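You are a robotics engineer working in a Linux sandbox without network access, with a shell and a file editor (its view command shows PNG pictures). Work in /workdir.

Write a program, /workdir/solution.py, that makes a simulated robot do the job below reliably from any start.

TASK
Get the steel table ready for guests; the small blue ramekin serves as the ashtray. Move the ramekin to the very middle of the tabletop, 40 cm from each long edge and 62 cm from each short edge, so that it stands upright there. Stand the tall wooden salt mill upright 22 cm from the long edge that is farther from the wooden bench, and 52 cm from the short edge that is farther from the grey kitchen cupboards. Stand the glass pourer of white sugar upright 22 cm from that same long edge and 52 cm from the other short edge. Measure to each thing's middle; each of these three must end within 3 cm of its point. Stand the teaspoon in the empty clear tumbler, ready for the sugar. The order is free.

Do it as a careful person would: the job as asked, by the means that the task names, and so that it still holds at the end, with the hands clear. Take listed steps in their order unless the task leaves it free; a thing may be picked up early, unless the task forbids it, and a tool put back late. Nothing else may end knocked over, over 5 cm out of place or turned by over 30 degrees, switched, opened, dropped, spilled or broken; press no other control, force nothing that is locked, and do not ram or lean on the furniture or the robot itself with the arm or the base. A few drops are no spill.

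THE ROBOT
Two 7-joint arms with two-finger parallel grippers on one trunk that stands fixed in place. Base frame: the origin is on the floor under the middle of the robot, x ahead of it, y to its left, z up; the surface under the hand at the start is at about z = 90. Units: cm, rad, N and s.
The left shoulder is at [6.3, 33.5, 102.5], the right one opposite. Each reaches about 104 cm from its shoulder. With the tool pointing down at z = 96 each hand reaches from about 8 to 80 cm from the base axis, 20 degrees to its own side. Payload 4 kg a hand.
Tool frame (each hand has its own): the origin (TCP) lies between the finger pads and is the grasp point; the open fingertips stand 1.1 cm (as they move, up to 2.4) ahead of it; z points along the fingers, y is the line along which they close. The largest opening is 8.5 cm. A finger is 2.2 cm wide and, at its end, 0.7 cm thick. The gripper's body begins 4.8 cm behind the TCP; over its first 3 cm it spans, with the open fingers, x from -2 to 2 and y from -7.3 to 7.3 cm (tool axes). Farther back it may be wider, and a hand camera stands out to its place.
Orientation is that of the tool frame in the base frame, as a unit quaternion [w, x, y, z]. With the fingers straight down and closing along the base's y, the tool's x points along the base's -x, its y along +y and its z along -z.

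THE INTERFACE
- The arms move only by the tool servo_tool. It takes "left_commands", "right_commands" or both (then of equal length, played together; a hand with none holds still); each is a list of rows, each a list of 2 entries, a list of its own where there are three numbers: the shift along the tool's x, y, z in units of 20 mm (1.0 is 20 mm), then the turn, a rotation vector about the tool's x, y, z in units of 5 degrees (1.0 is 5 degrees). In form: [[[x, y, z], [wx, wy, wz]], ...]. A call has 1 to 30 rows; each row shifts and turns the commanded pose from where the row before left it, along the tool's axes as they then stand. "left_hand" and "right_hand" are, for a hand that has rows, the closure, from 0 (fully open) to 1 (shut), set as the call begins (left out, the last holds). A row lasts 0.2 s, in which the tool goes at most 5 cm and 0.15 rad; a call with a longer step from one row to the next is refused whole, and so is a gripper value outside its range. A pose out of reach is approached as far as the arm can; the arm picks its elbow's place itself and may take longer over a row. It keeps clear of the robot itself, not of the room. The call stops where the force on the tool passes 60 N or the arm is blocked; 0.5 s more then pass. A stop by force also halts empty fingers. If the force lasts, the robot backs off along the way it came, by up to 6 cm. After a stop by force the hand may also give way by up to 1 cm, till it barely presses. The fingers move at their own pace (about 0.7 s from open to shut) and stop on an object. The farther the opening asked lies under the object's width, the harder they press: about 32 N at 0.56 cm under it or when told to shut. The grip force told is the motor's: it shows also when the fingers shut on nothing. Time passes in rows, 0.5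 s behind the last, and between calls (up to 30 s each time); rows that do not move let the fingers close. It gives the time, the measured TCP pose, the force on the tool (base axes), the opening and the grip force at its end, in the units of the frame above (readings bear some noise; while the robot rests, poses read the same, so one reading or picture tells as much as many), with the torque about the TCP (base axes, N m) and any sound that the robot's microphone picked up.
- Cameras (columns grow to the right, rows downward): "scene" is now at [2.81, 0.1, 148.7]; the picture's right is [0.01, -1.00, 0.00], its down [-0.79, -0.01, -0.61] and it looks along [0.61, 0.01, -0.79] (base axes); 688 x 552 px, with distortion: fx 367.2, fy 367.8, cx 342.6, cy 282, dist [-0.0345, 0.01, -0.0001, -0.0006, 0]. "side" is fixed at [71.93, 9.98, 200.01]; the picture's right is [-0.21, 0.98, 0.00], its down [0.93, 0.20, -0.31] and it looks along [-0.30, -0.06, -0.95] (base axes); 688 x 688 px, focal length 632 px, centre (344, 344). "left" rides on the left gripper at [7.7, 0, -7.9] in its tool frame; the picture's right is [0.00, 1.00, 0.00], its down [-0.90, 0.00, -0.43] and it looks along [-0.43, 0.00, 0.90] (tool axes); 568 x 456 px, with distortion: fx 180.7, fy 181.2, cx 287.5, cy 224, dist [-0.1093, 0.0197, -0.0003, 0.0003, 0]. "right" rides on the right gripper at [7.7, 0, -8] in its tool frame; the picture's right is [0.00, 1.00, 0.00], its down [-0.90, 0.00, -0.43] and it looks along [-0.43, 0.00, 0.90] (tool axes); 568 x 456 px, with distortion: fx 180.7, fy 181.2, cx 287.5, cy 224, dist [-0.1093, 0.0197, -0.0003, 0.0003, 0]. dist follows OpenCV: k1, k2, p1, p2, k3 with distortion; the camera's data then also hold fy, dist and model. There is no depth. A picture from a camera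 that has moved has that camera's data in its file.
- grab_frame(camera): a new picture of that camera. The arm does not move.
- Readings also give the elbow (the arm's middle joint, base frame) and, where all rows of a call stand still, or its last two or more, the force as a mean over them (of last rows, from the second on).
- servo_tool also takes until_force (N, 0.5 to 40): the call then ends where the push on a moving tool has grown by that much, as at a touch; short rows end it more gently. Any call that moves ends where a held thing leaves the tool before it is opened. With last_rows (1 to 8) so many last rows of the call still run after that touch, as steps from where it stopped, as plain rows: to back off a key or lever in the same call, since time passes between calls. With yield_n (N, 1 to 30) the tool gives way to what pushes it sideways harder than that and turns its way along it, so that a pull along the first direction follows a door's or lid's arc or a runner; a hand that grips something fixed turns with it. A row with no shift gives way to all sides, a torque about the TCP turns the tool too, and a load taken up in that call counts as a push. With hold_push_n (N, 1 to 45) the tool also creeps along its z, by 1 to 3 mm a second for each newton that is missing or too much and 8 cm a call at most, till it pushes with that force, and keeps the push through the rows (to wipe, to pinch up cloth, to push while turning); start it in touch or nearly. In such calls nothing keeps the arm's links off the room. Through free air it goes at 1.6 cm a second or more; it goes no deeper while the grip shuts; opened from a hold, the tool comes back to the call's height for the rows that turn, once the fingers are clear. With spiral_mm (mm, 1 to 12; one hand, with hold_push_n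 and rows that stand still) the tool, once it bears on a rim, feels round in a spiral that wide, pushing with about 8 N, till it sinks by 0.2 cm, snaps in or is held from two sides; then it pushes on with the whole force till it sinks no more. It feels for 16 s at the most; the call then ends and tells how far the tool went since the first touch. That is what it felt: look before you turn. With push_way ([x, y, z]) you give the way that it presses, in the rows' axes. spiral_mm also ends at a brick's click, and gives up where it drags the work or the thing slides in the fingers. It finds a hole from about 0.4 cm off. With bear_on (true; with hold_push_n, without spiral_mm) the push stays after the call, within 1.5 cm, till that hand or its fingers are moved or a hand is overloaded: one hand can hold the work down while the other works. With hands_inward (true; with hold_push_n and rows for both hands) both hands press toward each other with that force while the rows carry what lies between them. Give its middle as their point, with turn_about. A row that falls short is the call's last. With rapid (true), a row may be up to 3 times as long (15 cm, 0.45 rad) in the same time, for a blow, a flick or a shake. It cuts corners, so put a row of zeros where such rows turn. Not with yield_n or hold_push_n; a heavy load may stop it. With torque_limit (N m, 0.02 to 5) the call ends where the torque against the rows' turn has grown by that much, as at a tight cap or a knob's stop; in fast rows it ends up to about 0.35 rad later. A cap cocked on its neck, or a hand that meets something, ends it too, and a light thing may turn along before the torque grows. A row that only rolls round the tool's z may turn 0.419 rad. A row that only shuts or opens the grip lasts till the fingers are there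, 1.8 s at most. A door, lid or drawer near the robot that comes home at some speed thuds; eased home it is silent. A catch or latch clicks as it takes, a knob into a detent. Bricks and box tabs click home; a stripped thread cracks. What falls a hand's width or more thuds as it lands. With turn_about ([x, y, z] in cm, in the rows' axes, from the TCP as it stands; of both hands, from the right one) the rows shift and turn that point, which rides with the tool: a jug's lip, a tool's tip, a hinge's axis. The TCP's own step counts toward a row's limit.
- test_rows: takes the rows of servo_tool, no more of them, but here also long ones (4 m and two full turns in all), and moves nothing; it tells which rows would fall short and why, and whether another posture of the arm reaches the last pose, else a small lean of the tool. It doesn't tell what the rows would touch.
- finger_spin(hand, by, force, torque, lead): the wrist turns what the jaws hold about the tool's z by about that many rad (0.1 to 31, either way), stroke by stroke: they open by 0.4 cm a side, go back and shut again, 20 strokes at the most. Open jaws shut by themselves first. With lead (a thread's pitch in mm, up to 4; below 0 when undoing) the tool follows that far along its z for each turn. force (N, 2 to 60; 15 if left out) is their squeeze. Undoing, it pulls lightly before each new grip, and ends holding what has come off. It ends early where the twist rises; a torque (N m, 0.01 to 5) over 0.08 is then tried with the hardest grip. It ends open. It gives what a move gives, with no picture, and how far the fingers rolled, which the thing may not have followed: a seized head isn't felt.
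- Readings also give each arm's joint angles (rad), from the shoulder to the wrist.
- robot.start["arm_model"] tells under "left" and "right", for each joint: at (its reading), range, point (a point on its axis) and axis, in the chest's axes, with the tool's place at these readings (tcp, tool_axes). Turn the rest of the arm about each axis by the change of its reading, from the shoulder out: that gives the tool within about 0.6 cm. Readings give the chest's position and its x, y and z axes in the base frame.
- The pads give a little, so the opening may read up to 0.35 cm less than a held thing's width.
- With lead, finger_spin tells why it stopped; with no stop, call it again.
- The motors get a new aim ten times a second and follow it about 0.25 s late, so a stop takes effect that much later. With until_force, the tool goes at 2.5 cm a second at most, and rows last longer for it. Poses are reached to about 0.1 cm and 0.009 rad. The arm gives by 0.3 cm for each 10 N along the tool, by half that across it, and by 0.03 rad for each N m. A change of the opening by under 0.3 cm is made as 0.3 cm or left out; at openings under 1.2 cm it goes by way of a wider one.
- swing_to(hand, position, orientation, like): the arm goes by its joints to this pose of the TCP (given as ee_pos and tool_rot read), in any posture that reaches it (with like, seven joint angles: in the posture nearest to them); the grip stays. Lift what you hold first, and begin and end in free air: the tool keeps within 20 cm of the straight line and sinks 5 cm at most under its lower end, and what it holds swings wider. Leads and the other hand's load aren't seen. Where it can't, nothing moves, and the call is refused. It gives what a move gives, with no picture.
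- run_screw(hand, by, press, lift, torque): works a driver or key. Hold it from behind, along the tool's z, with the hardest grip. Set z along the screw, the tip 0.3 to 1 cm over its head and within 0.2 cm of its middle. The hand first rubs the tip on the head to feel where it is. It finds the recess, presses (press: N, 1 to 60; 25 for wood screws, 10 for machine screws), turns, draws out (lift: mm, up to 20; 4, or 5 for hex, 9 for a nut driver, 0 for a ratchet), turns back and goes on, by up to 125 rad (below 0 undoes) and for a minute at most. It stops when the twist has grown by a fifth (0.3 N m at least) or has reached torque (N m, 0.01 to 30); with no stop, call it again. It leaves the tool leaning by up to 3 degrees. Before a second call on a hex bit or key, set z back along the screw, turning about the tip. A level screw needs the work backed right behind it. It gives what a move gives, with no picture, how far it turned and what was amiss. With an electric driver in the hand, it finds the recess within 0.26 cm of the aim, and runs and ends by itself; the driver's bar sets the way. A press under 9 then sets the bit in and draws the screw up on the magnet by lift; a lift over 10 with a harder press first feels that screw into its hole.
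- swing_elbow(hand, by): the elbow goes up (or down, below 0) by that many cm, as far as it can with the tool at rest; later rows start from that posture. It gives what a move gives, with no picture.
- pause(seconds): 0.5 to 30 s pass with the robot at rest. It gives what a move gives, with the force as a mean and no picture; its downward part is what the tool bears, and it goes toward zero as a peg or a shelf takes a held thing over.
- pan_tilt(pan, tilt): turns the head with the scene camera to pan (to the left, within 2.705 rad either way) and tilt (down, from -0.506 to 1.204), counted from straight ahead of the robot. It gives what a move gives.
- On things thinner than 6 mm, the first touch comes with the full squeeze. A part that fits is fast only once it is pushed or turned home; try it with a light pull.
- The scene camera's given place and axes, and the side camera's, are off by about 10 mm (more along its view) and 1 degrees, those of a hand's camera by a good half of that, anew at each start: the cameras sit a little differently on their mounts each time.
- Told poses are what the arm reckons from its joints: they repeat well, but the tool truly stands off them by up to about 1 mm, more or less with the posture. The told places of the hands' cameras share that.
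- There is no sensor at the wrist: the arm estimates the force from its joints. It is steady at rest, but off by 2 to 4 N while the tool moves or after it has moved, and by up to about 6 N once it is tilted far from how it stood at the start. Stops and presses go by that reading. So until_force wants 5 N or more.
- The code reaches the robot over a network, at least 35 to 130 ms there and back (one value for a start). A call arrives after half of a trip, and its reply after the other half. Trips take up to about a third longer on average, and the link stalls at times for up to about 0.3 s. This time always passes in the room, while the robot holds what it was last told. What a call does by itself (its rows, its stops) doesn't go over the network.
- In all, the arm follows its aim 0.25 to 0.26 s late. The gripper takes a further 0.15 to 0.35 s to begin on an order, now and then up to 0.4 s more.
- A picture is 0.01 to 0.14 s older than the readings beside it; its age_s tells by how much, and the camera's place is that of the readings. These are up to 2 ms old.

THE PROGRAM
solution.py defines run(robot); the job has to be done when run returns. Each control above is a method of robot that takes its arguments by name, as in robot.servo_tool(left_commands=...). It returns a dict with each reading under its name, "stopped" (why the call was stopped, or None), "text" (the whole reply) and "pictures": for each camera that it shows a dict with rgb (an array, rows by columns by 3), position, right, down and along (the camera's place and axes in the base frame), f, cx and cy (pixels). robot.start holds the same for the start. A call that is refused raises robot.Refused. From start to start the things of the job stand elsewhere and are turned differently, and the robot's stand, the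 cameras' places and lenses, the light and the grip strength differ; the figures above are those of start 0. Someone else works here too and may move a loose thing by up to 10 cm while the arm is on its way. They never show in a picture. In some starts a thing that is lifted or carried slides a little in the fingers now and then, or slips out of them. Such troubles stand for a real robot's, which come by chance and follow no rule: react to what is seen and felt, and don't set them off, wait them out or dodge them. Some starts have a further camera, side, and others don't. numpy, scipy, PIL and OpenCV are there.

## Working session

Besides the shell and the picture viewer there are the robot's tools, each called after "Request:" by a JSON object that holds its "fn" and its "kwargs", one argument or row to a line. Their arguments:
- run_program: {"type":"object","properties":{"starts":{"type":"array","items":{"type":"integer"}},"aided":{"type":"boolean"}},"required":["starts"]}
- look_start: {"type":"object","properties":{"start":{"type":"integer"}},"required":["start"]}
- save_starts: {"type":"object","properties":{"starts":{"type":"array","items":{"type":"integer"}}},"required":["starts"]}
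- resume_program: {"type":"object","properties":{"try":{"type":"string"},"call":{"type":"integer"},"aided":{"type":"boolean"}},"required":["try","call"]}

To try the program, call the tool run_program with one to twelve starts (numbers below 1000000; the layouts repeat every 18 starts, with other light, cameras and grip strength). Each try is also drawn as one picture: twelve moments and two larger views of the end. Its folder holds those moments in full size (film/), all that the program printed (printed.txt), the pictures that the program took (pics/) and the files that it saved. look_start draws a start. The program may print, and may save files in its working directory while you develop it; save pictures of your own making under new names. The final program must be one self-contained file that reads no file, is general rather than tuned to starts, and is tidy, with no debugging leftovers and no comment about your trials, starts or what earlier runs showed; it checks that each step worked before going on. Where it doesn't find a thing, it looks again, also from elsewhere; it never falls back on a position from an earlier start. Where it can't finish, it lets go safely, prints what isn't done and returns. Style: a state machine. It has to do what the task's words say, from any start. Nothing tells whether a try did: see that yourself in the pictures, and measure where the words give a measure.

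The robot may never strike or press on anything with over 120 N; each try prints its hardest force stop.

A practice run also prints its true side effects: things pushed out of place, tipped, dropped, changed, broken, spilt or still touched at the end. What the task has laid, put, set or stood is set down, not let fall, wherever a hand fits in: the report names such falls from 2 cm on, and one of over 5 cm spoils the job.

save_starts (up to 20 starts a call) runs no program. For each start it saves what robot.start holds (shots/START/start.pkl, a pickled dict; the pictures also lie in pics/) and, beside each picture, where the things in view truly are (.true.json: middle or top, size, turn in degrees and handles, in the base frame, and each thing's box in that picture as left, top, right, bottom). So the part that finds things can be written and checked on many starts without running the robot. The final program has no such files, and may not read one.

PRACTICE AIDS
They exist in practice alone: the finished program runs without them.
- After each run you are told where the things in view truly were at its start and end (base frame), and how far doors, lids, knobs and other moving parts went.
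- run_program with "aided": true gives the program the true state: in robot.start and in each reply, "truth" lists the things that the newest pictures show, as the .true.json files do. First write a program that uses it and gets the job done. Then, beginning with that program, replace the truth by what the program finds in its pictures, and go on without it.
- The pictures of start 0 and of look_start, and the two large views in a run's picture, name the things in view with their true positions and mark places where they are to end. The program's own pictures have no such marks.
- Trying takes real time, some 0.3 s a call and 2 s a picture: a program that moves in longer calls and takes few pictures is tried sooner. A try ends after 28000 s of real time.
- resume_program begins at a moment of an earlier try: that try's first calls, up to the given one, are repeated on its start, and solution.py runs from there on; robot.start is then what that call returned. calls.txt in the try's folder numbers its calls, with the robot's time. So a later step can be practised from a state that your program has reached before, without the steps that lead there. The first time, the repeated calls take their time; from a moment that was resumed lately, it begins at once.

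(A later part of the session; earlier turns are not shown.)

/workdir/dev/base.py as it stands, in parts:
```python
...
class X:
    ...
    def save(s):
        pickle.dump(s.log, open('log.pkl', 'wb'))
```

Request:
{"fn": "run_program", "kwargs": {
  "starts": [19,20,21,23,25,26,29,32,33,34],
  "aided": true
}}

```text
start 19: the program ran to its end; ended at 44 s after 30 calls; force stops 0; side effects: none; picture: runs/004_start19/film.png
truly, at the start (base frame, cm): ramekin middle [47.9, 13.3, 92.3], turned 89.0 degrees; steel table top [65.0, 5.0, 90.0], turned -90.0 degrees; salt mill middle [46.3, -9.6, 99.0], turned -44.0 degrees; sugar pourer middle [45.5, 25.0, 96.7], turned 80.0 degrees; teaspoon middle [32.6, 9.7, 90.7], turned 161.0 degrees; tumbler middle [47.9, -30.3, 94.6], turned 23.0 degrees; basil sprig middle [56.2, 41.3, 99.7], turned -111.0 degrees; basil sprig middle [52.0, 47.6, 98.9], turned -85.0 degrees; flour bowl middle [68.5, 25.4, 94.0], turned -90.0 degrees; dough ball middle [70.0, -13.0, 91.7]; serving spoon middle [68.1, 29.9, 95.5], turned -87.0 degrees; basil sprig middle [62.7, 44.4, 98.6], turned -92.0 degrees; basil sprig middle [55.3, 50.4, 99.9], turned -103.0 degrees
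truly, at the end (base frame, cm): ramekin middle [47.9, 13.3, 92.3], turned 89.0 degrees; steel table top [65.0, 5.0, 90.0], turned -90.0 degrees; salt mill middle [46.3, -9.6, 99.0], turned -44.0 degrees; sugar pourer middle [45.5, 25.0, 96.7], turned 80.0 degrees; teaspoon middle [32.6, 9.7, 90.7], turned 161.0 degrees; tumbler middle [47.9, -30.3, 94.6], turned 23.0 degrees; basil sprig middle [55.3, 50.4, 99.9], turned -103.0 degrees; basil sprig middle [52.0, 47.6, 98.9], turned -85.0 degrees; basil sprig middle [56.2, 41.3, 99.7], turned -111.0 degrees; basil sprig middle [62.3, 49.3, 99.5], turned -92.0 degrees

start 20: the program ran to its end; ended at 45 s after 30 calls; force stops 0; side effects: none; picture: runs/004_start20/film.png
truly, at the start (base frame, cm): ramekin middle [58.6, 5.8, 92.3], turned -49.0 degrees; steel table top [75.0, 0.0, 90.0], turned -90.0 degrees; salt mill middle [58.6, -14.0, 99.0], turned -2.0 degrees; sugar pourer middle [51.3, 36.8, 96.7], turned 175.0 degrees; teaspoon middle [39.8, 7.1, 90.7], turned 112.0 degrees; tumbler middle [51.5, -52.7, 94.6], turned -80.0 degrees; basil sprig middle [66.2, 36.3, 99.7], turned -111.0 degrees; basil sprig middle [62.0, 42.6, 98.9], turned -85.0 degrees
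truly, at the end (base frame, cm): ramekin middle [58.6, 5.8, 92.3], turned -49.0 degrees; steel table top [75.0, 0.0, 90.0], turned -90.0 degrees; salt mill middle [58.6, -14.0, 99.0], turned -2.0 degrees; sugar pourer middle [51.3, 36.8, 96.7], turned 175.0 degrees; teaspoon middle [39.8, 7.1, 90.7], turned 112.0 degrees; tumbler middle [51.5, -52.7, 94.6], turned -80.0 degrees

start 21: the program ran to its end; ended at 49 s after 30 calls; force stops 0; side effects: none; picture: runs/004_start21/film.png
truly, at the start (base frame, cm): ramekin middle [58.4, 6.6, 92.3], turned -50.0 degrees; steel table top [75.0, -5.0, 90.0], turned -90.0 degrees; salt mill middle [59.2, -13.8, 99.0], turned -144.0 degrees; sugar pourer middle [40.1, 19.1, 96.7], turned 151.0 degrees; teaspoon middle [59.5, -5.5, 90.7], turned 169.0 degrees; tumbler middle [43.9, -56.1, 94.6], turned 66.0 degrees; basil sprig middle [66.2, 31.3, 99.7], turned -111.0 degrees; basil sprig middle [62.0, 37.6, 98.9], turned -85.0 degrees
truly, at the end (base frame, cm): ramekin middle [58.4, 6.6, 92.3], turned -50.0 degrees; steel table top [75.0, -5.0, 90.0], turned -90.0 degrees; salt mill middle [59.2, -13.8, 99.0], turned -144.0 degrees; sugar pourer middle [40.1, 19.1, 96.7], turned 151.0 degrees; teaspoon middle [59.5, -5.5, 90.7], turned 169.0 degrees; tumbler middle [43.9, -56.1, 94.6], turned 66.0 degrees; dough ball middle [80.0, -23.0, 91.7]; flour bowl middle [78.5, 15.4, 94.0], turned -90.0 degrees; basil sprig middle [66.2, 31.3, 99.7], turned -111.0 degrees; serving spoon middle [78.1, 19.9, 95.5], turned -87.0 degrees

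start 23: the program ran to its end; ended at 39 s after 30 calls; force stops 0; side effects: none; picture: runs/004_start23/film.png
truly, at the start (base frame, cm): ramekin middle [44.7, 42.7, 92.3], turned 16.0 degrees; steel table top [75.0, 5.0, 90.0], turned -90.0 degrees; salt mill middle [42.6, -25.8, 99.0], turned -152.0 degrees; sugar pourer middle [59.3, 25.4, 96.7], turned 156.0 degrees; teaspoon middle [44.7, -11.7, 90.7], turned -51.0 degrees; tumbler middle [61.7, -15.5, 94.6], turned 93.0 degrees; basil sprig middle [66.2, 41.3, 99.7], turned -111.0 degrees; basil sprig middle [62.0, 47.6, 98.9], turned -85.0 degrees
truly, at the end (base frame, cm): ramekin middle [44.7, 42.7, 92.3], turned 16.0 degrees; steel table top [75.0, 5.0, 90.0], turned -90.0 degrees; salt mill middle [42.6, -25.8, 99.0], turned -152.0 degrees; sugar pourer middle [59.3, 25.4, 96.7], turned 156.0 degrees; teaspoon middle [44.7, -11.7, 90.7], turned -51.0 degrees; tumbler middle [61.7, -15.5, 94.6], turned 93.0 degrees; basil sprig middle [62.0, 47.6, 98.9], turned -85.0 degrees

start 25: the program ran to its end; ended at 43 s after 30 calls; force stops 0; side effects: none; picture: runs/004_start25/film.png
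truly, at the start (base frame, cm): ramekin middle [46.0, 7.8, 92.3], turned 9.0 degrees; steel table top [65.0, -5.0, 90.0], turned -90.0 degrees; salt mill middle [43.9, -22.5, 99.0], turned -48.0 degrees; sugar pourer middle [35.4, 30.0, 96.7], turned 107.0 degrees; teaspoon middle [41.2, -3.6, 90.7], turned 0.0 degrees; tumbler middle [29.8, -33.6, 94.6], turned 167.0 degrees; basil sprig middle [56.2, 31.3, 99.7], turned -111.0 degrees; basil sprig middle [52.0, 37.6, 98.9], turned -85.0 degrees; basil sprig middle [55.3, 40.4, 99.9], turned -103.0 degrees; basil sprig middle [62.7, 34.4, 98.6], turned -92.0 degrees; serving spoon middle [68.1, 19.9, 95.5], turned -87.0 degrees; wide glass middle [57.5, 36.6, 95.0], turned -90.0 degrees; basil sprig middle [62.3, 39.4, 99.5], turned -91.0 degrees; flour bowl middle [68.5, 15.4, 94.0], turned -90.0 degrees
truly, at the end (base frame, cm): ramekin middle [46.0, 7.8, 92.3], turned 9.0 degrees; steel table top [65.0, -5.0, 90.0], turned -90.0 degrees; salt mill middle [43.9, -22.5, 99.0], turned -48.0 degrees; sugar pourer middle [35.4, 30.0, 96.7], turned 107.0 degrees; teaspoon middle [41.2, -3.6, 90.7], turned 0.0 degrees; tumbler middle [29.8, -33.6, 94.6], turned 167.0 degrees; basil sprig middle [55.3, 40.4, 99.9], turned -103.0 degrees; basil sprig middle [52.0, 37.6, 98.9], turned -85.0 degrees; basil sprig middle [56.2, 31.3, 99.7], turned -111.0 degrees; flour bowl middle [68.5, 15.4, 94.0], turned -90.0 degrees; dough ball middle [70.0, -23.0, 91.7]

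start 26: the program ran to its end; ended at 40 s after 30 calls; force stops 0; side effects: none; picture: runs/004_start26/film.png
truly, at the start (base frame, cm): ramekin middle [41.5, 24.6, 92.3], turned 129.0 degrees; steel table top [65.0, 5.0, 90.0], turned -90.0 degrees; salt mill middle [30.0, -20.7, 99.0], turned 74.0 degrees; sugar pourer middle [32.9, 37.9, 96.7], turned 141.0 degrees; teaspoon middle [48.5, 6.4, 90.7], turned -1.0 degrees; tumbler middle [34.0, -31.2, 94.6], turned -168.0 degrees; basil sprig middle [56.2, 41.3, 99.7], turned -111.0 degrees; basil sprig middle [52.0, 47.6, 98.9], turned -85.0 degrees; basil sprig middle [55.3, 50.4, 99.9], turned -103.0 degrees; basil sprig middle [62.7, 44.4, 98.6], turned -92.0 degrees
truly, at the end (base frame, cm): ramekin middle [41.5, 24.6, 92.3], turned 129.0 degrees; steel table top [65.0, 5.0, 90.0], turned -90.0 degrees; salt mill middle [30.0, -20.7, 99.0], turned 74.0 degrees; sugar pourer middle [32.9, 37.9, 96.7], turned 141.0 degrees; teaspoon middle [48.5, 6.4, 90.7], turned -1.0 degrees; tumbler middle [34.0, -31.2, 94.6], turned -168.0 degrees; basil sprig middle [55.3, 50.4, 99.9], turned -103.0 degrees; basil sprig middle [52.0, 47.6, 98.9], turned -85.0 degrees; dough ball middle [70.0, -13.0, 91.7]; flour bowl middle [68.5, 25.4, 94.0], turned -90.0 degrees; basil sprig middle [56.2, 41.3, 99.7], turned -111.0 degrees; serving spoon middle [68.1, 29.9, 95.5], turned -87.0 degrees; basil sprig middle [62.3, 49.3, 99.5], turned -92.0 degrees

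start 29: the program ran to its end; ended at 46 s after 30 calls; force stops 0; side effects: none; picture: runs/004_start29/film.png
truly, at the start (base frame, cm): ramekin middle [37.9, 11.3, 92.3], turned 113.0 degrees; steel table top [65.0, -5.0, 90.0], turned -90.0 degrees; salt mill middle [37.9, -17.2, 99.0], turned 10.0 degrees; sugar pourer middle [32.6, 26.8, 96.7], turned -89.0 degrees; teaspoon middle [27.2, -3.7, 90.7], turned 94.0 degrees; tumbler middle [35.4, -44.4, 94.6], turned -109.0 degrees; basil sprig middle [56.2, 31.3, 99.7], turned -111.0 degrees; basil sprig middle [52.0, 37.6, 98.9], turned -85.0 degrees; serving spoon middle [68.1, 19.9, 95.5], turned -87.0 degrees; flour bowl middle [68.5, 15.4, 94.0], turned -90.0 degrees; basil sprig middle [62.7, 34.4, 98.6], turned -92.0 degrees; basil sprig middle [55.3, 40.4, 99.9], turned -103.0 degrees; wide glass middle [57.5, 36.6, 95.0], turned -90.0 degrees; basil sprig middle [62.3, 39.4, 99.5], turned -91.0 degrees
truly, at the end (base frame, cm): ramekin middle [37.9, 11.3, 92.3], turned 113.0 degrees; steel table top [65.0, -5.0, 90.0], turned -90.0 degrees; salt mill middle [37.9, -17.2, 99.0], turned 10.0 degrees; sugar pourer middle [32.6, 26.8, 96.7], turned -89.0 degrees; teaspoon middle [27.2, -3.7, 90.7], turned 94.0 degrees; tumbler middle [35.4, -44.4, 94.6], turned -109.0 degrees; basil sprig middle [55.3, 40.4, 99.9], turned -103.0 degrees; basil sprig middle [52.0, 37.6, 98.9], turned -85.0 degrees

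start 32: the program ran to its end; ended at 44 s after 30 calls; force stops 0; side effects: none; picture: runs/004_start32/film.png
truly, at the start (base frame, cm): ramekin middle [36.3, 25.9, 92.3], turned 140.0 degrees; steel table top [70.0, 0.0, 90.0], turned -90.0 degrees; salt mill middle [51.9, -9.3, 99.0], turned 29.0 degrees; sugar pourer middle [53.0, 22.0, 96.7], turned -105.0 degrees; teaspoon middle [37.2, 8.3, 90.7], turned -142.0 degrees; tumbler middle [52.5, -48.8, 94.6], turned -93.0 degrees; basil sprig middle [61.2, 36.3, 99.7], turned -111.0 degrees; basil sprig middle [57.0, 42.6, 98.9], turned -85.0 degrees; basil sprig middle [60.3, 45.4, 99.9], turned -103.0 degrees; basil sprig middle [67.7, 39.4, 98.6], turned -92.0 degrees
truly, at the end (base frame, cm): ramekin middle [36.3, 25.9, 92.3], turned 140.0 degrees; steel table top [70.0, 0.0, 90.0], turned -90.0 degrees; salt mill middle [51.9, -9.3, 99.0], turned 29.0 degrees; sugar pourer middle [53.0, 22.0, 96.7], turned -105.0 degrees; teaspoon middle [37.2, 8.3, 90.7], turned -142.0 degrees; tumbler middle [52.5, -48.8, 94.6], turned -93.0 degrees; basil sprig middle [60.3, 45.4, 99.9], turned -103.0 degrees; basil sprig middle [57.0, 42.6, 98.9], turned -85.0 degrees; basil sprig middle [61.2, 36.3, 99.7], turned -111.0 degrees

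start 33: the program ran to its end; ended at 42 s after 30 calls; force stops 0; side effects: none; picture: runs/004_start33/film.png
truly, at the start (base frame, cm): ramekin middle [40.5, 31.6, 92.3], turned -50.0 degrees; steel table top [75.0, -5.0, 90.0], turned -90.0 degrees; salt mill middle [43.8, -38.1, 99.0], turned 22.0 degrees; sugar pourer middle [55.6, 16.0, 96.7], turned 29.0 degrees; teaspoon middle [44.7, 10.4, 90.7], turned 82.0 degrees; tumbler middle [55.9, -37.7, 94.6], turned 47.0 degrees; basil sprig middle [66.2, 31.3, 99.7], turned -111.0 degrees; basil sprig middle [62.0, 37.6, 98.9], turned -85.0 degrees; basil sprig middle [65.3, 40.4, 99.9], turned -103.0 degrees
truly, at the end (base frame, cm): ramekin middle [40.5, 31.6, 92.3], turned -50.0 degrees; steel table top [75.0, -5.0, 90.0], turned -90.0 degrees; salt mill middle [43.8, -38.1, 99.0], turned 22.0 degrees; sugar pourer middle [55.6, 16.0, 96.7], turned 29.0 degrees; teaspoon middle [44.7, 10.4, 90.7], turned 82.0 degrees; tumbler middle [55.9, -37.7, 94.6], turned 47.0 degrees; basil sprig middle [66.2, 31.3, 99.7], turned -111.0 degrees; basil sprig middle [62.0, 37.6, 98.9], turned -85.0 degrees; basil sprig middle [72.7, 34.4, 98.6], turned -92.0 degrees; basil sprig middle [65.3, 40.4, 99.9], turned -103.0 degrees; serving spoon middle [78.1, 19.9, 95.5], turned -87.0 degrees; flour bowl middle [78.5, 15.4, 94.0], turned -90.0 degrees

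start 34: the program ran to its end; ended at 42 s after 30 calls; force stops 0; side effects: none; picture: runs/004_start34/film.png
truly, at the start (base frame, cm): ramekin middle [54.3, 10.6, 92.3], turned 179.0 degrees; steel table top [70.0, 0.0, 90.0], turned -90.0 degrees; salt mill middle [35.5, -33.9, 99.0], turned 177.0 degrees; sugar pourer middle [40.0, 37.3, 96.7], turned -24.0 degrees; teaspoon middle [45.1, -1.2, 90.7], turned 166.0 degrees; tumbler middle [45.8, -32.4, 94.6], turned -156.0 degrees; basil sprig middle [61.2, 36.3, 99.7], turned -111.0 degrees; basil sprig middle [57.0, 42.6, 98.9], turned -85.0 degrees; basil sprig middle [60.3, 45.4, 99.9], turned -103.0 degrees; basil sprig middle [67.7, 39.4, 98.6], turned -92.0 degrees
truly, at the end (base frame, cm): ramekin middle [54.3, 10.6, 92.3], turned 179.0 degrees; steel table top [70.0, 0.0, 90.0], turned -90.0 degrees; salt mill middle [35.5, -33.9, 99.0], turned 177.0 degrees; sugar pourer middle [40.0, 37.3, 96.7], turned -24.0 degrees; teaspoon middle [45.1, -1.2, 90.7], turned 166.0 degrees; tumbler middle [45.8, -32.4, 94.6], turned -156.0 degrees; basil sprig middle [60.3, 45.4, 99.9], turned -103.0 degrees; basil sprig middle [57.0, 42.6, 98.9], turned -85.0 degrees; dough ball middle [75.0, -18.0, 91.7]
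truly, parts that move: kitchen scale tare button slides from 0 (shut) to 2 (open) mm: -0 at the start, -0 to -0 on the way, -0 at the end
```

```bash
cd /workdir
cat > dev/p1_camera.py <<'EOF'
# ---------------------------------------------------------------- cameras

class View:
    """One picture with its camera; `mounts` holds the estimated mounting error of each camera."""

    def __init__(self, camera, picture, mounts):
        self.camera, self.mounts = camera, mounts
        self.rgb = np.asarray(picture["rgb"])[..., :3].astype(np.float32)
        self.told_place = np.array(picture["position"], float)
        axes = np.array([picture[k] for k in ("right", "down", "along")], float).T
        self.told_axes = Rotation.from_matrix(axes).as_matrix()
        self.focal = np.array([picture["f"], picture.get("fy", picture["f"])], float)
        self.centre = np.array([picture["cx"], picture["cy"]], float)
        self.dist = np.array(picture.get("dist", np.zeros(5)), float)
        self.usable = np.zeros(self.rgb.shape[:2], np.float32)
        self.usable[3:-3, 3:-3] = 1
        if camera != "scene":
            outline = np.array(GRIPPER_OUTLINE) * self.focal + self.centre
            cv2.fillPoly(self.usable, [np.round(outline).astype(np.int32)], 0)

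    def pose(self, mount=None):
        mount = self.mounts[self.camera] if mount is None else mount
        return (self.told_place + self.told_axes @ mount[:3],
                self.told_axes @ Rotation.from_rotvec(mount[3:]).as_matrix())

    def project(self, points, mount=None):
        """Pixels of base-frame points; those behind or far beside the lens land outside the picture."""
        place, axes = self.pose(mount)
        local = (points - place.astype(points.dtype)) @ axes.astype(points.dtype)
        depth = np.maximum(local[..., 2], 1e-3)
        x, y = np.clip(local[..., 0] / depth, -4, 4), np.clip(local[..., 1] / depth, -4, 4)
        k1, k2, p1, p2, k3 = (float(k) for k in self.dist)
        r2 = x * x + y * y
        radial = 1 + r2 * (k1 + r2 * (k2 + r2 * k3))
        u = x * radial + 2 * p1 * x * y + p2 * (r2 + 2 * x * x)
        v = y * radial + p1 * (r2 + 2 * y * y) + 2 * p2 * x * y
        u = np.where(local[..., 2] > 1, u, 99)
        return np.stack([u * float(self.focal[0]) + float(self.centre[0]),
                         v * float(self.focal[1]) + float(self.centre[1])], -1)

    def sees(self, pixels):
        return sample(self.usable, pixels) > 0.99


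def sample(image, pixels):
    """Values of an image at fractional pixels of any array shape; zero outside."""
    flat = pixels.reshape(-1, 2).astype(np.float32)
    count = len(flat)
    grid = np.pad(flat, ((0, -count % 512), (0, 0))).reshape(-1, 512, 2)
    values = cv2.remap(image, grid, None, cv2.INTER_LINEAR, borderMode=cv2.BORDER_CONSTANT)
    return values.reshape((-1,) + image.shape[2:])[:count].reshape(pixels.shape[:-1] + image.shape[2:])


def unit(vectors):
    return vectors / np.maximum(np.linalg.norm(vectors, axis=-1, keepdims=True), 1e-9)


def heading(angle):
    return np.array([math.cos(angle), math.sin(angle), 0.0])


def wrap(angle):
    return (angle + math.pi) % (2 * math.pi) - math.pi


# ---------------------------------------------------------------- the table

class Table:
    """The tabletop's frame: x runs from the robot's long edge to the far one, y to the robot's left."""

    def __init__(self, x, y, yaw, z):
        self.middle, self.yaw, self.z = np.array([x, y, z]), yaw, z
        self.axes = Rotation.from_rotvec([0, 0, yaw]).as_matrix()

    def to_base(self, points):
        return np.asarray(points) @ self.axes.T + self.middle

    def to_table(self, points):
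        return (np.asarray(points) - self.middle) @ self.axes

    def margin(self, points):
        """How far points lie inside the tabletop's edge."""
        return np.min(TABLE_HALF - np.abs(self.to_table(points)[..., :2]), -1)


def table_border(spacing):
    """Points along the four edges in the table's frame, with their outward normals."""
    points, normals = [], []
    for across in (0, 1):
        along = np.arange(3 - TABLE_HALF[1 - across], TABLE_HALF[1 - across] - 2.9, spacing)
        for sign in (-1, 1):
            edge, normal = np.zeros((2, len(along), 3))
            edge[:, across], edge[:, 1 - across], normal[:, across] = sign * TABLE_HALF[across], along, sign
            points.append(edge)
            normals.append(normal)
    return np.concatenate(points), np.concatenate(normals)


def steel_map(view):
    """High on bright bare steel, low on wood, plants and shade."""
    red, blue = view.rgb[..., 0], view.rgb[..., 2]
    return cv2.GaussianBlur(blue - 0.5 * np.maximum(red - blue, 0), (0, 0), 0.7)


def guess_table(view):
    """The rectangle of the tabletop's size that is brightest inside against outside."""
    xs, ys = np.arange(-30.0, 190), np.arange(-130.0, 131)
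    grid = np.stack(np.meshgrid(xs, ys, [SURFACE_Z], indexing="ij"), -1)[:, :, 0]
    pixels = view.project(grid)
    plan, seen = sample(steel_map(view), pixels), view.sees(pixels)
    plan = np.where(seen, plan - np.percentile(plan[seen], 65), 0).astype(np.float32)
    offsets = np.stack(np.meshgrid(np.arange(-80.0, 81), np.arange(-80.0, 81), [0.0], indexing="ij"), -1)[:, :, 0]
    best = None
    for yaw in np.radians(np.arange(-30, 31, 1.5)):
        depth = Table(0, 0, yaw, 0).margin(offsets)
        kernel = np.where(np.abs(depth) < 6, np.clip(depth / 2, -1, 1), 0).astype(np.float32)
        score = cv2.filter2D(plan, -1, kernel, borderType=cv2.BORDER_CONSTANT)
        i, j = np.unravel_index(score.argmax(), score.shape)
        if best is None or score[i, j] > best[0]:
            best = score[i, j], Table(xs[i], ys[j], yaw, SURFACE_Z)
    return best[1]


def find_border(view, steel, table, reach):
    """Where the table's edges run in a picture, searched `reach` pixels round where they are expected."""
    points, outward = table_border(1.5)
    pixels = view.project(table.to_base(points))
    tangent = unit(view.project(table.to_base(points + 0.3 * np.cross(UP, outward))) - pixels)
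    normal = tangent[:, ::-1] * [1, -1]
    normal *= np.sign(np.sum(normal * (view.project(table.to_base(points + 0.3 * outward)) - pixels), -1))[:, None]
    steps = np.arange(-reach - 2, reach + 2.1, 0.5)
    lines = pixels[:, None] + steps[:, None] * normal[:, None]
    profile = np.mean([sample(steel, lines + side * tangent[:, None]) for side in (-1.5, 0, 1.5)], 0)
    drop = profile[:, :-4] - profile[:, 4:]
    rows, peak = np.arange(len(drop)), drop[:, 1:-1].argmax(1) + 1
    before, top, after = (drop[rows, peak + k] for k in (-1, 0, 1))
    shift = steps[peak + 2] + 0.25 * np.clip((after - before) / np.maximum(2 * top - before - after, 1e-3), -1, 1)
    good = view.sees(lines).all(1) & (top > 30) & (np.abs(shift) < reach)
    return points[good], (pixels + shift[:, None] * normal)[good], normal[good]


def fit_table(views, table, mounts):
    """Fits the table's place and the cameras' mounting errors together to the edges in all views.

    Updates `mounts`; returns the table and whether the edges confirm it."""
    cameras = sorted(mounts)
    steel = [steel_map(view) for view in views]
    state = np.concatenate([[*table.middle[:2], table.yaw, table.z]] + [mounts[c] for c in cameras])
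    spread = np.concatenate([MOUNT_SPREAD * (1.0 if c == "scene" else 0.6) for c in cameras])

    def unpack(values):
        return Table(*values[:4]), dict(zip(cameras, values[4:].reshape(-1, 6)))

    def misses(values, found):
        trial, trial_mounts = unpack(values)
        return np.concatenate([
            np.sum((view.project(trial.to_base(points), trial_mounts[view.camera]) - pixels) * normal, -1)
            for view, (points, pixels, normal) in zip(views, found)])

    def cost(values, found, scale):
        miss = misses(values, found)
        robust = np.sign(miss) * scale * np.sqrt(np.log1p((miss / scale) ** 2))
        return np.concatenate([robust / 2.0, values[4:] / spread, [(values[3] - SURFACE_Z) / 0.15]])

    for reach, scale in ((20, 4.0), (10, 2.0), (4, 0.8), (3, 0.5)):
        found = [find_border(view, image, table, reach) for view, image in zip(views, steel)]
        state = least_squares(cost, state, args=(found, scale), x_scale="jac", max_nfev=25).x
        table, fitted = unpack(state)
        mounts.update(fitted)
    on_edge = np.concatenate([points for points, _, _ in found])[np.abs(misses(state, found)) < 1]
    support = [np.sum(on_edge[:, k] * sign > TABLE_HALF[k] - 0.1) for k in (0, 1) for sign in (-1, 1)]
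    return table, min(support) >= 20
EOF
cat > dev/p0_head.py <<'EOF'
import itertools
import math
from dataclasses import dataclass, replace
from functools import cached_property

import cv2
import numpy as np
from scipy import ndimage
from scipy.optimize import least_squares, minimize
from scipy.spatial.transform import Rotation

UP = np.array([0.0, 0.0, 1.0])
SURFACE_Z = 90.0
TABLE_HALF = np.array([40.0, 62.0])
MOUNT_SPREAD = np.array([0.7, 0.7, 1.2, 0.014, 0.014, 0.014])
GRIPPER_OUTLINE = [(-1.7, 1.4), (-1.7, 1.1), (-0.95, 0.40), (-0.68, 0.33), (-0.52, 0.10), (-0.26, 0.10), (-0.26, 0.56),
                   (0.26, 0.56), (0.26, 0.10), (0.52, 0.10), (0.68, 0.33), (0.95, 0.40), (1.7, 1.1), (1.7, 1.4)]


EOF
cat > dev/data.py <<'EOF'
import pickle, glob, os, sys, numpy as np
def lib(parts=('p0_head','p1_camera','p2_things')):
    g={'__name__':'__main__'}
    for p in parts:
        f=f'/workdir/dev/{p}.py'
        if os.path.exists(f): exec(compile(open(f).read(),f,'exec'),g)
    return g
def truth(s):
    import json
    T={}
    for f in glob.glob(f'/workdir/shots/{s%18}/pics/*.true.json'):
        for t in json.load(open(f))['things']: T[t['name']]=t
    return T
STARTS=[19,20,21,23,25,26,29,32,33,34]
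def log(s): return pickle.load(open(f'/workdir/runs/004_start{s}/log.pkl','rb'))
EOF
cat > dev/t_table.py <<'EOF'
from data import *; import time
globals().update(lib())
out={}
np.set_printoptions(precision=2,suppress=True,linewidth=200)
for s in STARTS:
    L=log(s); mounts={c:np.zeros(6) for c in ('left','right','scene')}
    V=[View(d['cam'],d['pic'],mounts) for d in L]
    t0=time.time()
    g=guess_table(V[7])
    use=[0,1,3,4,5,6,7]
    t,ok=fit_table([V[i] for i in use],g,mounts)
    tr=np.array(truth(s)['steel table']['top'])
    res=[]
    for i in use:
        p,px,n=find_border(V[i],steel_map(V[i]),t,3); m=np.sum((V[i].project(t.to_base(p))-px)*n,-1); res.append((len(m),round(float(np.median(abs(m))),2)))
    print(s,g.middle-tr,ok,t.middle-tr,round(np.degrees(t.yaw),2),[np.r_[m[:3],np.degrees(m[3:])] for m in mounts.values()],round(time.time()-t0,1))
    out[s]=(t.middle,t.yaw,mounts)
print(res)
pickle.dump(out,open('/tmp/cal.pkl','wb'))
EOF
cd dev; python3 t_table.py
```

```text
19 [2. 4. 0.] True [ 0.29  0.73 -0.05] 0.18 [array([-0.46,  0.28,  0.18,  0.47,  0.1 ,  0.25]), array([-0.38, -0.02, -0.6 ,  0.28, -0.08, -0.06]), array([ 0.61,  0.3 ,  0.42, -0.47,  0.63,  0.1 ])] 0.9
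20 [1. 4. 0.] True [ 0.17  0.77 -0.05] -0.08 [array([-0.07,  0.08, -0.38, -0.37, -0.16,  0.01]), array([-0.56,  0.29, -0.26,  0.18,  0.67,  0.06]), array([-0.33, -0.13,  0.34, -0.23,  1.06,  0.16])] 0.7
21 [0. 1. 0.] True [ 0.25  0.53 -0.09] 0.45 [array([-0.41,  0.13, -1.04,  0.4 ,  0.04, -0.06]), array([-0.03,  0.31,  0.47, -0.47,  0.1 , -0.34]), array([-0.03,  0.12, -1.82,  0.13,  0.15, -0.18])] 0.9
23 [ 0. -2.  0.] True [ 0.12 -0.19  0.03] 0.55 [array([ 0.34, -0.28, -0.38,  0.1 ,  0.24, -0.02]), array([-0.11, -0.15, -0.93,  0.1 ,  0.13, -0.18]), array([-0.62,  0.44,  1.04,  0.4 , -1.06, -0.97])] 1.0
25 [ 1. -1.  0.] True [ 0.21  0.37 -0.01] -0.02 [array([-0.38, -0.29,  1.22, -0.16, -0.26,  0.08]), array([-0.37,  0.41,  0.08, -0.2 ,  0.16,  0.1 ]), array([ 0.08, -1.  , -1.39, -0.66, -0.35,  0.64])] 1.0
26 [-2.  0.  0.] True [ 0.13  0.25 -0.07] 0.23 [array([ 0.37, -0.39,  0.13, -0.29,  0.28, -0.25]), array([-0.72,  0.45, -0.67,  0.22, -0.02,  0.78]), array([-0.34, -0.46, -0.63,  0.4 , -0.16, -0.68])] 1.0
29 [1. 3. 0.] True [ 0.32  0.34 -0.11] -0.0 [array([-0.33, -0.17,  0.03,  0.  ,  0.19,  0.56]), array([-0.67,  0.47, -0.59,  0.5 ,  1.01,  0.1 ]), array([ 0.09,  0.5 , -1.89, -0.11,  1.05,  0.38])] 0.8
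32 [0. 0. 0.] True [0.07 0.34 0.01] 0.09 [array([-0.53,  0.3 ,  0.03,  0.19,  0.27, -0.32]), array([-0.29,  0.44,  0.14, -0.04,  0.11,  0.35]), array([-0.41, -0.24,  0.07, -0.14, -0.44, -0.25])] 0.9
33 [2. 2. 0.] True [ 0.21  0.48 -0.05] 0.05 [array([0.22, 0.06, 0.28, 0.23, 0.22, 0.16]), array([-0.05,  0.58, -1.08, -0.26, -0.13,  0.05]), array([ 0.16, -0.02,  0.36, -0.54,  0.13, -0.26])] 0.9
34 [2. 0. 0.] True [ 0.11  0.3  -0.05] 0.22 [array([ 0.63, -0.11, -0.57,  0.67,  0.44, -0.18]), array([-0.33,  0.01, -1.44,  0.31, -0.29, -0.21]), array([-0.6 , -0.33,  2.64, -0.37, -0.63, -0.75])] 1.2
[(93, 0.29), (78, 0.17), (89, 0.21), (77, 0.38), (140, 0.21), (171, 0.27), (210, 0.23)]
```

```bash
cd /workdir/dev; cat > t_edge.py <<'EOF'
from data import *; import time
globals().update(lib())
from PIL import Image
cal=pickle.load(open('/tmp/cal.pkl','rb'))
rows=[]
for s in (20,):
    L=log(s); mid,yaw,mounts=cal[s]; t=Table(mid[0],mid[1],yaw,mid[2])
    V=[View(d['cam'],d['pic'],mounts) for d in L]
    for i in (0,1,3,4,5,6,7):
        strips=[]
        for across,sign in ((0,-1),(0,1),(1,-1),(1,1)):
            al=np.linspace(-TABLE_HALF[1-across],TABLE_HALF[1-across],400 if across==0 else 260); off=np.arange(-4,4,0.125)
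            P=np.zeros((len(off),len(al),3)); P[...,across]=sign*(TABLE_HALF[across]+off[:,None]); P[...,1-across]=al[None]
            im=sample(V[i].rgb,V[i].project(t.to_base(P))); im[32,::8]=(255,0,0); im[:,-2:]=(0,255,0); im[-1]=(0,255,0)
            strips.append(im)
        rows.append(np.hstack(strips))
Image.fromarray(np.vstack(rows).astype(np.uint8)).save('/tmp/a.png')
EOF
python3 t_edge.py
```

```text
(no output)
```

View /tmp/a.png

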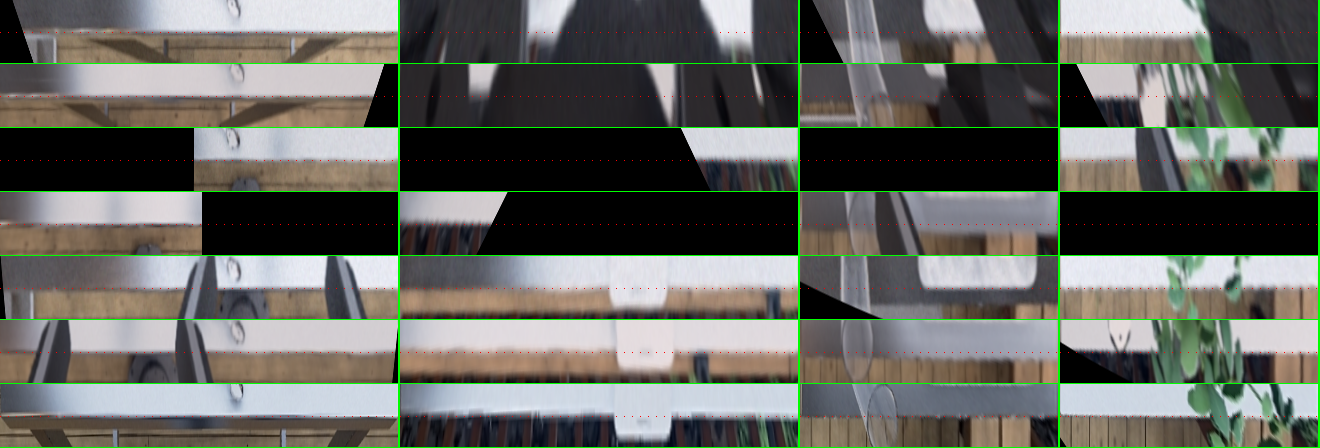

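```bash
cd /workdir/dev; python3 - <<'EOF'
s=open('p1_camera.py').read()
s=s.replace('''    def sees(self, pixels):
''','''    def bearings(self, pixels):
        """Unit rays through pixels, in the camera's own axes."""
        matrix = np.array([[self.focal[0], 0, self.centre[0]], [0, self.focal[1], self.centre[1]], [0, 0, 1]])
        flat = cv2.undistortPointsIter(np.reshape(pixels, (-1, 1, 2)).astype(float), matrix, self.dist, None, None,
                                       (cv2.TERM_CRITERIA_COUNT, 30, 0)).reshape(-1, 2)
        return unit(np.column_stack([flat, np.ones(len(flat))]))

    def sees(self, pixels):
''')
s=s.replace('''    red, blue = view.rgb[..., 0], view.rgb[..., 2]
    return cv2.GaussianBlur(blue - 0.5 * np.maximum(red - blue, 0), (0, 0), 0.7)''','''    red, blue = view.rgb[..., 0], view.rgb[..., 2]
    return cv2.GaussianBlur(blue - np.maximum(red - blue, 0), (0, 0), 0.7)''')
s=s.replace('''    rows, peak = np.arange(len(drop)), drop[:, 1:-1].argmax(1) + 1
''','''    inner, outer = (sample(view.rgb, lines + side * normal[:, None])[:, 2:-2] for side in (-2.5, 2.5))
    warmer = (outer - inner) @ np.array([1.0, 0.0, -1.0])
    darker = outer.sum(-1) < 0.5 * inner.sum(-1)
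    rows, peak = np.arange(len(drop)), np.where((warmer > 15) | darker, drop, 0)[:, 1:-1].argmax(1) + 1
''')
s=s.replace('''(top > 30) & (np.abs(shift) < reach)''','''(top > 20) & (top >= np.maximum(before, after)) & (np.abs(shift) < reach)''')
s=s.replace('''def fit_table(views''','''def match_views(views):
    """Pairs of rays to the same surface marks, for every two views."""
    sift, marks = cv2.SIFT_create(2500, contrastThreshold=0.015, enable_precise_upscale=True), []
    for view in views:
        grey = cv2.cvtColor(view.rgb.astype(np.uint8), cv2.COLOR_RGB2GRAY)
        keys, codes = sift.detectAndCompute(grey, view.usable.astype(np.uint8))
        marks.append((view.bearings([key.pt for key in keys]), codes) if len(keys) > 10 else None)
    pairs = []
    for i, j in itertools.combinations([k for k, m in enumerate(marks) if m is not None], 2):
        near = cv2.BFMatcher().knnMatch(marks[i][1], marks[j][1], k=2)
        index = np.array([(a.queryIdx, a.trainIdx) for a, b in near if a.distance < 0.78 * b.distance], int)
        if len(index) >= 8:
            pair = views[i], views[j], marks[i][0][index[:, 0]], marks[j][0][index[:, 1]]
            close = np.abs(ray_misses(*pair, views[i].mounts)) < 10
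            pairs.append((views[i], views[j], pair[2][close], pair[3][close]))
    return pairs


def ray_misses(first, second, first_rays, second_rays, mounts):
    """By how many pixels, about, the paired rays of two views pass each other."""
    (a_place, a_axes), (b_place, b_axes) = (view.pose(mounts[view.camera]) for view in (first, second))
    a, b, baseline = first_rays @ a_axes.T, second_rays @ b_axes.T, unit(b_place - a_place)
    a_side, b_side = np.cross(baseline, a), np.cross(baseline, b)
    slack = np.sum(b_side ** 2, -1) / first.focal[0] ** 2 + np.sum(a_side ** 2, -1) / second.focal[0] ** 2
    return np.sum(a_side * b, -1) / np.sqrt(slack + 1e-12)


def fit_table(views''')
s=s.replace('''    steel = [steel_map(view) for view in views]
''','''    steel, pairs = [steel_map(view) for view in views], match_views(views)
''')
s=s.replace('''        miss = misses(values, found)
        robust = np.sign(miss) * scale * np.sqrt(np.log1p((miss / scale) ** 2))
        return np.concatenate([robust / 2.0, values[4:] / spread, [(values[3] - SURFACE_Z) / 0.15]])
''','''        marks = np.concatenate([[0.0]] + [ray_misses(*pair, unpack(values)[1]) for pair in pairs])
        return np.concatenate([soften(misses(values, found), scale) / WE, soften(marks, scale) / WM,
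                               values[4:] / spread, [(values[3] - SURFACE_Z) / 0.15]])
''')
s=s.replace('''def heading(''','''def soften(misses, scale):
    """Residuals whose squares form the Cauchy loss."""
    return np.sign(misses) * scale * np.sqrt(np.log1p((misses / scale) ** 2))


def heading(''')
open('p1_camera.py','w').write(s)
EOF
cat > t_table.py <<'EOF'
from data import *; import time
G=lib(); globals().update(G)
np.set_printoptions(precision=2,suppress=True,linewidth=200)
for G['WE'],G['WM'] in eval(sys.argv[1]):
  out={}; E=[]
  for s in STARTS:
    L=log(s); mounts={c:np.zeros(6) for c in ('left','right','scene')}
    V=[View(d['cam'],d['pic'],mounts) for d in L]
    t0=time.time()
    g=guess_table(V[7])
    use=[0,1,3,4,5,6,7]
    t,ok=fit_table([V[i] for i in use],g,mounts)
    tr=np.array(truth(s)['steel table']['top'])
    E.append(np.r_[t.middle-tr,np.degrees(t.yaw),ok,time.time()-t0,mounts['left'][:3],mounts['right'][:3]])
    out[s]=(t.middle,t.yaw,mounts)
  print(G['WE'],G['WM'],np.mean(E,0),np.std(E,0))
print([(len(p[2]),round(float(np.median(abs(ray_misses(*p,mounts)))),2)) for p in match_views([V[i] for i in use])])
pickle.dump(out,open('/tmp/cal.pkl','wb'))
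EOF
python3 t_table.py "[(2,1000),(6,0.7),(2,0.7)]"
```

```text
2 1000 [ 0.16  0.3  -0.02  0.18  1.    4.57  0.01 -0.08 -0.01 -0.38  0.25 -0.46] [0.08 0.23 0.04 0.19 0.   0.64 0.36 0.21 0.6  0.25 0.26 0.56]
6 0.7 [ 0.17  0.13 -0.02  0.11  1.    5.45  0.12 -0.18  0.19 -0.32  0.06 -0.31] [0.13 0.21 0.04 0.12 0.   0.56 0.31 0.17 0.44 0.22 0.22 0.5 ]
2 0.7 [ 0.17  0.18 -0.04  0.09  0.9   5.39  0.07 -0.09  0.21 -0.44  0.16 -0.41] [0.09 0.21 0.05 0.14 0.3  0.79 0.35 0.18 0.49 0.26 0.24 0.55]
[(81, 0.17), (17, 1.25), (5, 2.04), (20, 1.08), (9, 5.17), (19, 0.62), (4, 4.05), (4, 6.57), (4, 1.21), (20, 1.01), (14, 3.27), (38, 0.36), (18, 0.35), (9, 4.71), (13, 2.1), (13, 0.8), (30, 0.43), (16, 4.09), (42, 1.01), (21, 0.35), (20, 0.91)]
```

```bash
cd /workdir/dev; python3 - <<'EOF'
s=open('p1_camera.py').read()
a=s.index('def match_views'); b=s.index('def ray_misses')
s=s[:a]+'''def plan_picture(view, grid):
    """A view laid flat on a plane, with even contrast, and the mask of what it covers well."""
    pixels = view.project(grid)
    grey = cv2.GaussianBlur(sample(view.rgb.mean(-1), pixels), (0, 0), 1.0)
    detail = grey - cv2.GaussianBlur(grey, (0, 0), 5)
    flat = 128 + 50 * detail / np.sqrt(cv2.GaussianBlur(detail ** 2, (0, 0), 6) + 9)
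    steep = unit(view.pose()[0] - grid)[..., 2] > 0.45
    covered = cv2.erode((view.sees(pixels) & steep).astype(np.uint8), np.ones((21, 21), np.uint8))
    return np.clip(flat, 0, 255).astype(np.uint8), covered


def match_views(views, table):
    """Pairs of rays to the same marks on the floor and on the table, for every two views."""
    pairs = []
    for height, cell, half in ((0.0, 0.8, (170, 200)), (table.z + 2, 0.3, TABLE_HALF - 2)):
        xs, ys = (np.arange(-h, h, cell) + c for h, c in zip(half, table.middle))
        grid = np.stack(np.meshgrid(xs, ys, [height], indexing="ij"), -1)[:, :, 0].astype(np.float32)
        plans = [plan_picture(view, grid) for view in views]
        for i, j in itertools.combinations(range(len(views)), 2):
            (first, first_mask), (second, second_mask) = plans[i], plans[j]
            corners = cv2.goodFeaturesToTrack(first, 400, 0.05, 9, mask=first_mask & second_mask, blockSize=9)
            if corners is None:
                continue
            tracked, status, _ = cv2.calcOpticalFlowPyrLK(first, second, corners, None, winSize=(19, 19), maxLevel=1)
            patch = np.stack(np.meshgrid(np.arange(-9, 10), np.arange(-9, 10)), -1).reshape(-1, 2)
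            looks = [sample(image, spots + patch) - 128.0 for image, spots in ((first, corners), (second, tracked))]
            alike = (np.sum(unit(looks[0]) * unit(looks[1]), -1) > NCC) & (status[:, 0] > 0)
            if alike.sum() >= 5:
                rays = [view.bearings(view.project(sample(grid, spots[alike, 0])))
                        for view, spots in ((views[i], corners), (views[j], tracked))]
                pairs.append((views[i], views[j], *rays))
    return pairs


'''+s[b:]
s=s.replace("steel, pairs = [steel_map(view) for view in views], match_views(views)","steel, pairs = [steel_map(view) for view in views], []")
s=s.replace('''        state = least_squares(''','''        if reach == 4:
            pairs = match_views(views, table)
        state = least_squares(''')
open('p1_camera.py','w').write(s)
EOF
sed -i "s/match_views(\[V\[i\] for i in use\])/match_views([V[i] for i in use],t)/; s/for G\['WE'\],G\['WM'\] in/for G['WE'],G['WM'],G['NCC'] in/" t_table.py
python3 t_table.py "[(6,0.7,.7),(3,0.7,.8),(12,0.7,.8),(6,0.7,.8)]"
```

```text
6 0.7 [ 0.16  0.1  -0.03  0.06  0.9   2.84  0.01 -0.16  0.27 -0.32  0.03 -0.38] [0.09 0.19 0.03 0.18 0.3  0.39 0.44 0.25 0.47 0.3  0.2  0.59]
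3 0.7 [ 0.17  0.15 -0.05  0.07  0.9   2.97  0.01 -0.15  0.24 -0.33  0.05 -0.42] [0.08 0.2  0.05 0.17 0.3  0.66 0.43 0.26 0.5  0.3  0.21 0.59]
12 0.7 [ 0.18  0.09 -0.01  0.08  0.8   2.59 -0.01 -0.16  0.29 -0.3   0.03 -0.36] [0.09 0.22 0.01 0.17 0.4  0.49 0.44 0.26 0.44 0.3  0.21 0.59]
6 0.7 [ 0.16  0.09 -0.03  0.06  0.9   2.73  0.01 -0.16  0.26 -0.32  0.04 -0.39] [0.09 0.19 0.03 0.18 0.3  0.3  0.44 0.26 0.47 0.3  0.2  0.6 ]
[(57, 0.18), (15, 0.05), (5, 0.08), (15, 0.16), (6, 1.02), (21, 0.1), (6, 0.2), (20, 0.12), (11, 0.2), (19, 0.08), (28, 0.12), (6, 0.24), (24, 0.16), (6, 0.48), (12, 1.37), (24, 0.23), (26, 0.15), (10, 0.98), (10, 0.36), (16, 0.34), (6, 1.05), (7, 0.7), (5, 0.23), (12, 1.04), (12, 0.25), (23, 0.39), (7, 0.51), (19, 0.39), (22, 0.31), (72, 0.14), (38, 0.22), (36, 0.33), (44, 0.37), (54, 0.35)]
```

```bash
cd /workdir/dev; cat > t_prof.py <<'EOF'
from data import *; import time
globals().update(lib())
from PIL import Image, ImageDraw
cal=pickle.load(open('/tmp/cal.pkl','rb'))
ims=[]
for name,H in (('salt mill',20),('sugar pourer',20),('tumbler',20),('ramekin',20)):
  for s,i in ((26,7),(34,0 if name in('salt mill','tumbler') else 1)):
    L=log(s); mid,yaw,mounts=cal[s]
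    v=View(L[i]['cam'],L[i]['pic'],mounts); c=np.array(truth(s)[name]['centre']); c[2]=90
    d=c-v.pose()[0]; side=unit(np.cross(d,UP))
    a=np.arange(-5.5,5.5,1/15); z=np.arange(22,-5,-1/15)
    P=c+a[None,:,None]*side+z[:,None,None]*UP
    im=cv2.remap(v.rgb,v.project(P).astype(np.float32),None,cv2.INTER_CUBIC).clip(0,255)
    for zz in range(0,22,2): im[int((22-zz)*15),::15]=(255,0,0)
    print(name,round(np.degrees(np.arcsin(-unit(d+5*UP)[2]))))
    ims.append(im)
Image.fromarray(np.hstack(ims).astype(np.uint8)).save('/tmp/a.png')
ims=[]
for s in STARTS:
    L=log(s); mid,yaw,mounts=cal[s]; col=[]
    for i in (7,12):
        v=View(L[i]['cam'],L[i]['pic'],mounts); t=truth(s)['teaspoon']; c=np.array(t['centre']); h=heading(np.radians(t['yaw']))
        P=c+np.arange(-2.5,2.5,1/13)[None,:,None]*np.cross(h,UP)+np.arange(8.5,-8.5,-1/13)[:,None,None]*h
        im=cv2.remap(v.rgb,v.project(P).astype(np.float32),None,cv2.INTER_CUBIC).clip(0,255)
        for zz in range(-7,8,1): im[int((8.5-zz)*13),:4]=(255,0,0)
        ims.append(im)
Image.fromarray(np.hstack(ims).astype(np.uint8)).save('/tmp/b.png')
EOF
python3 t_prof.py | tr '\n' ';'
```

```text
salt mill 58;salt mill 32;sugar pourer 49;sugar pourer 30;tumbler 51;tumbler 31;ramekin 50;ramekin 40;
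```

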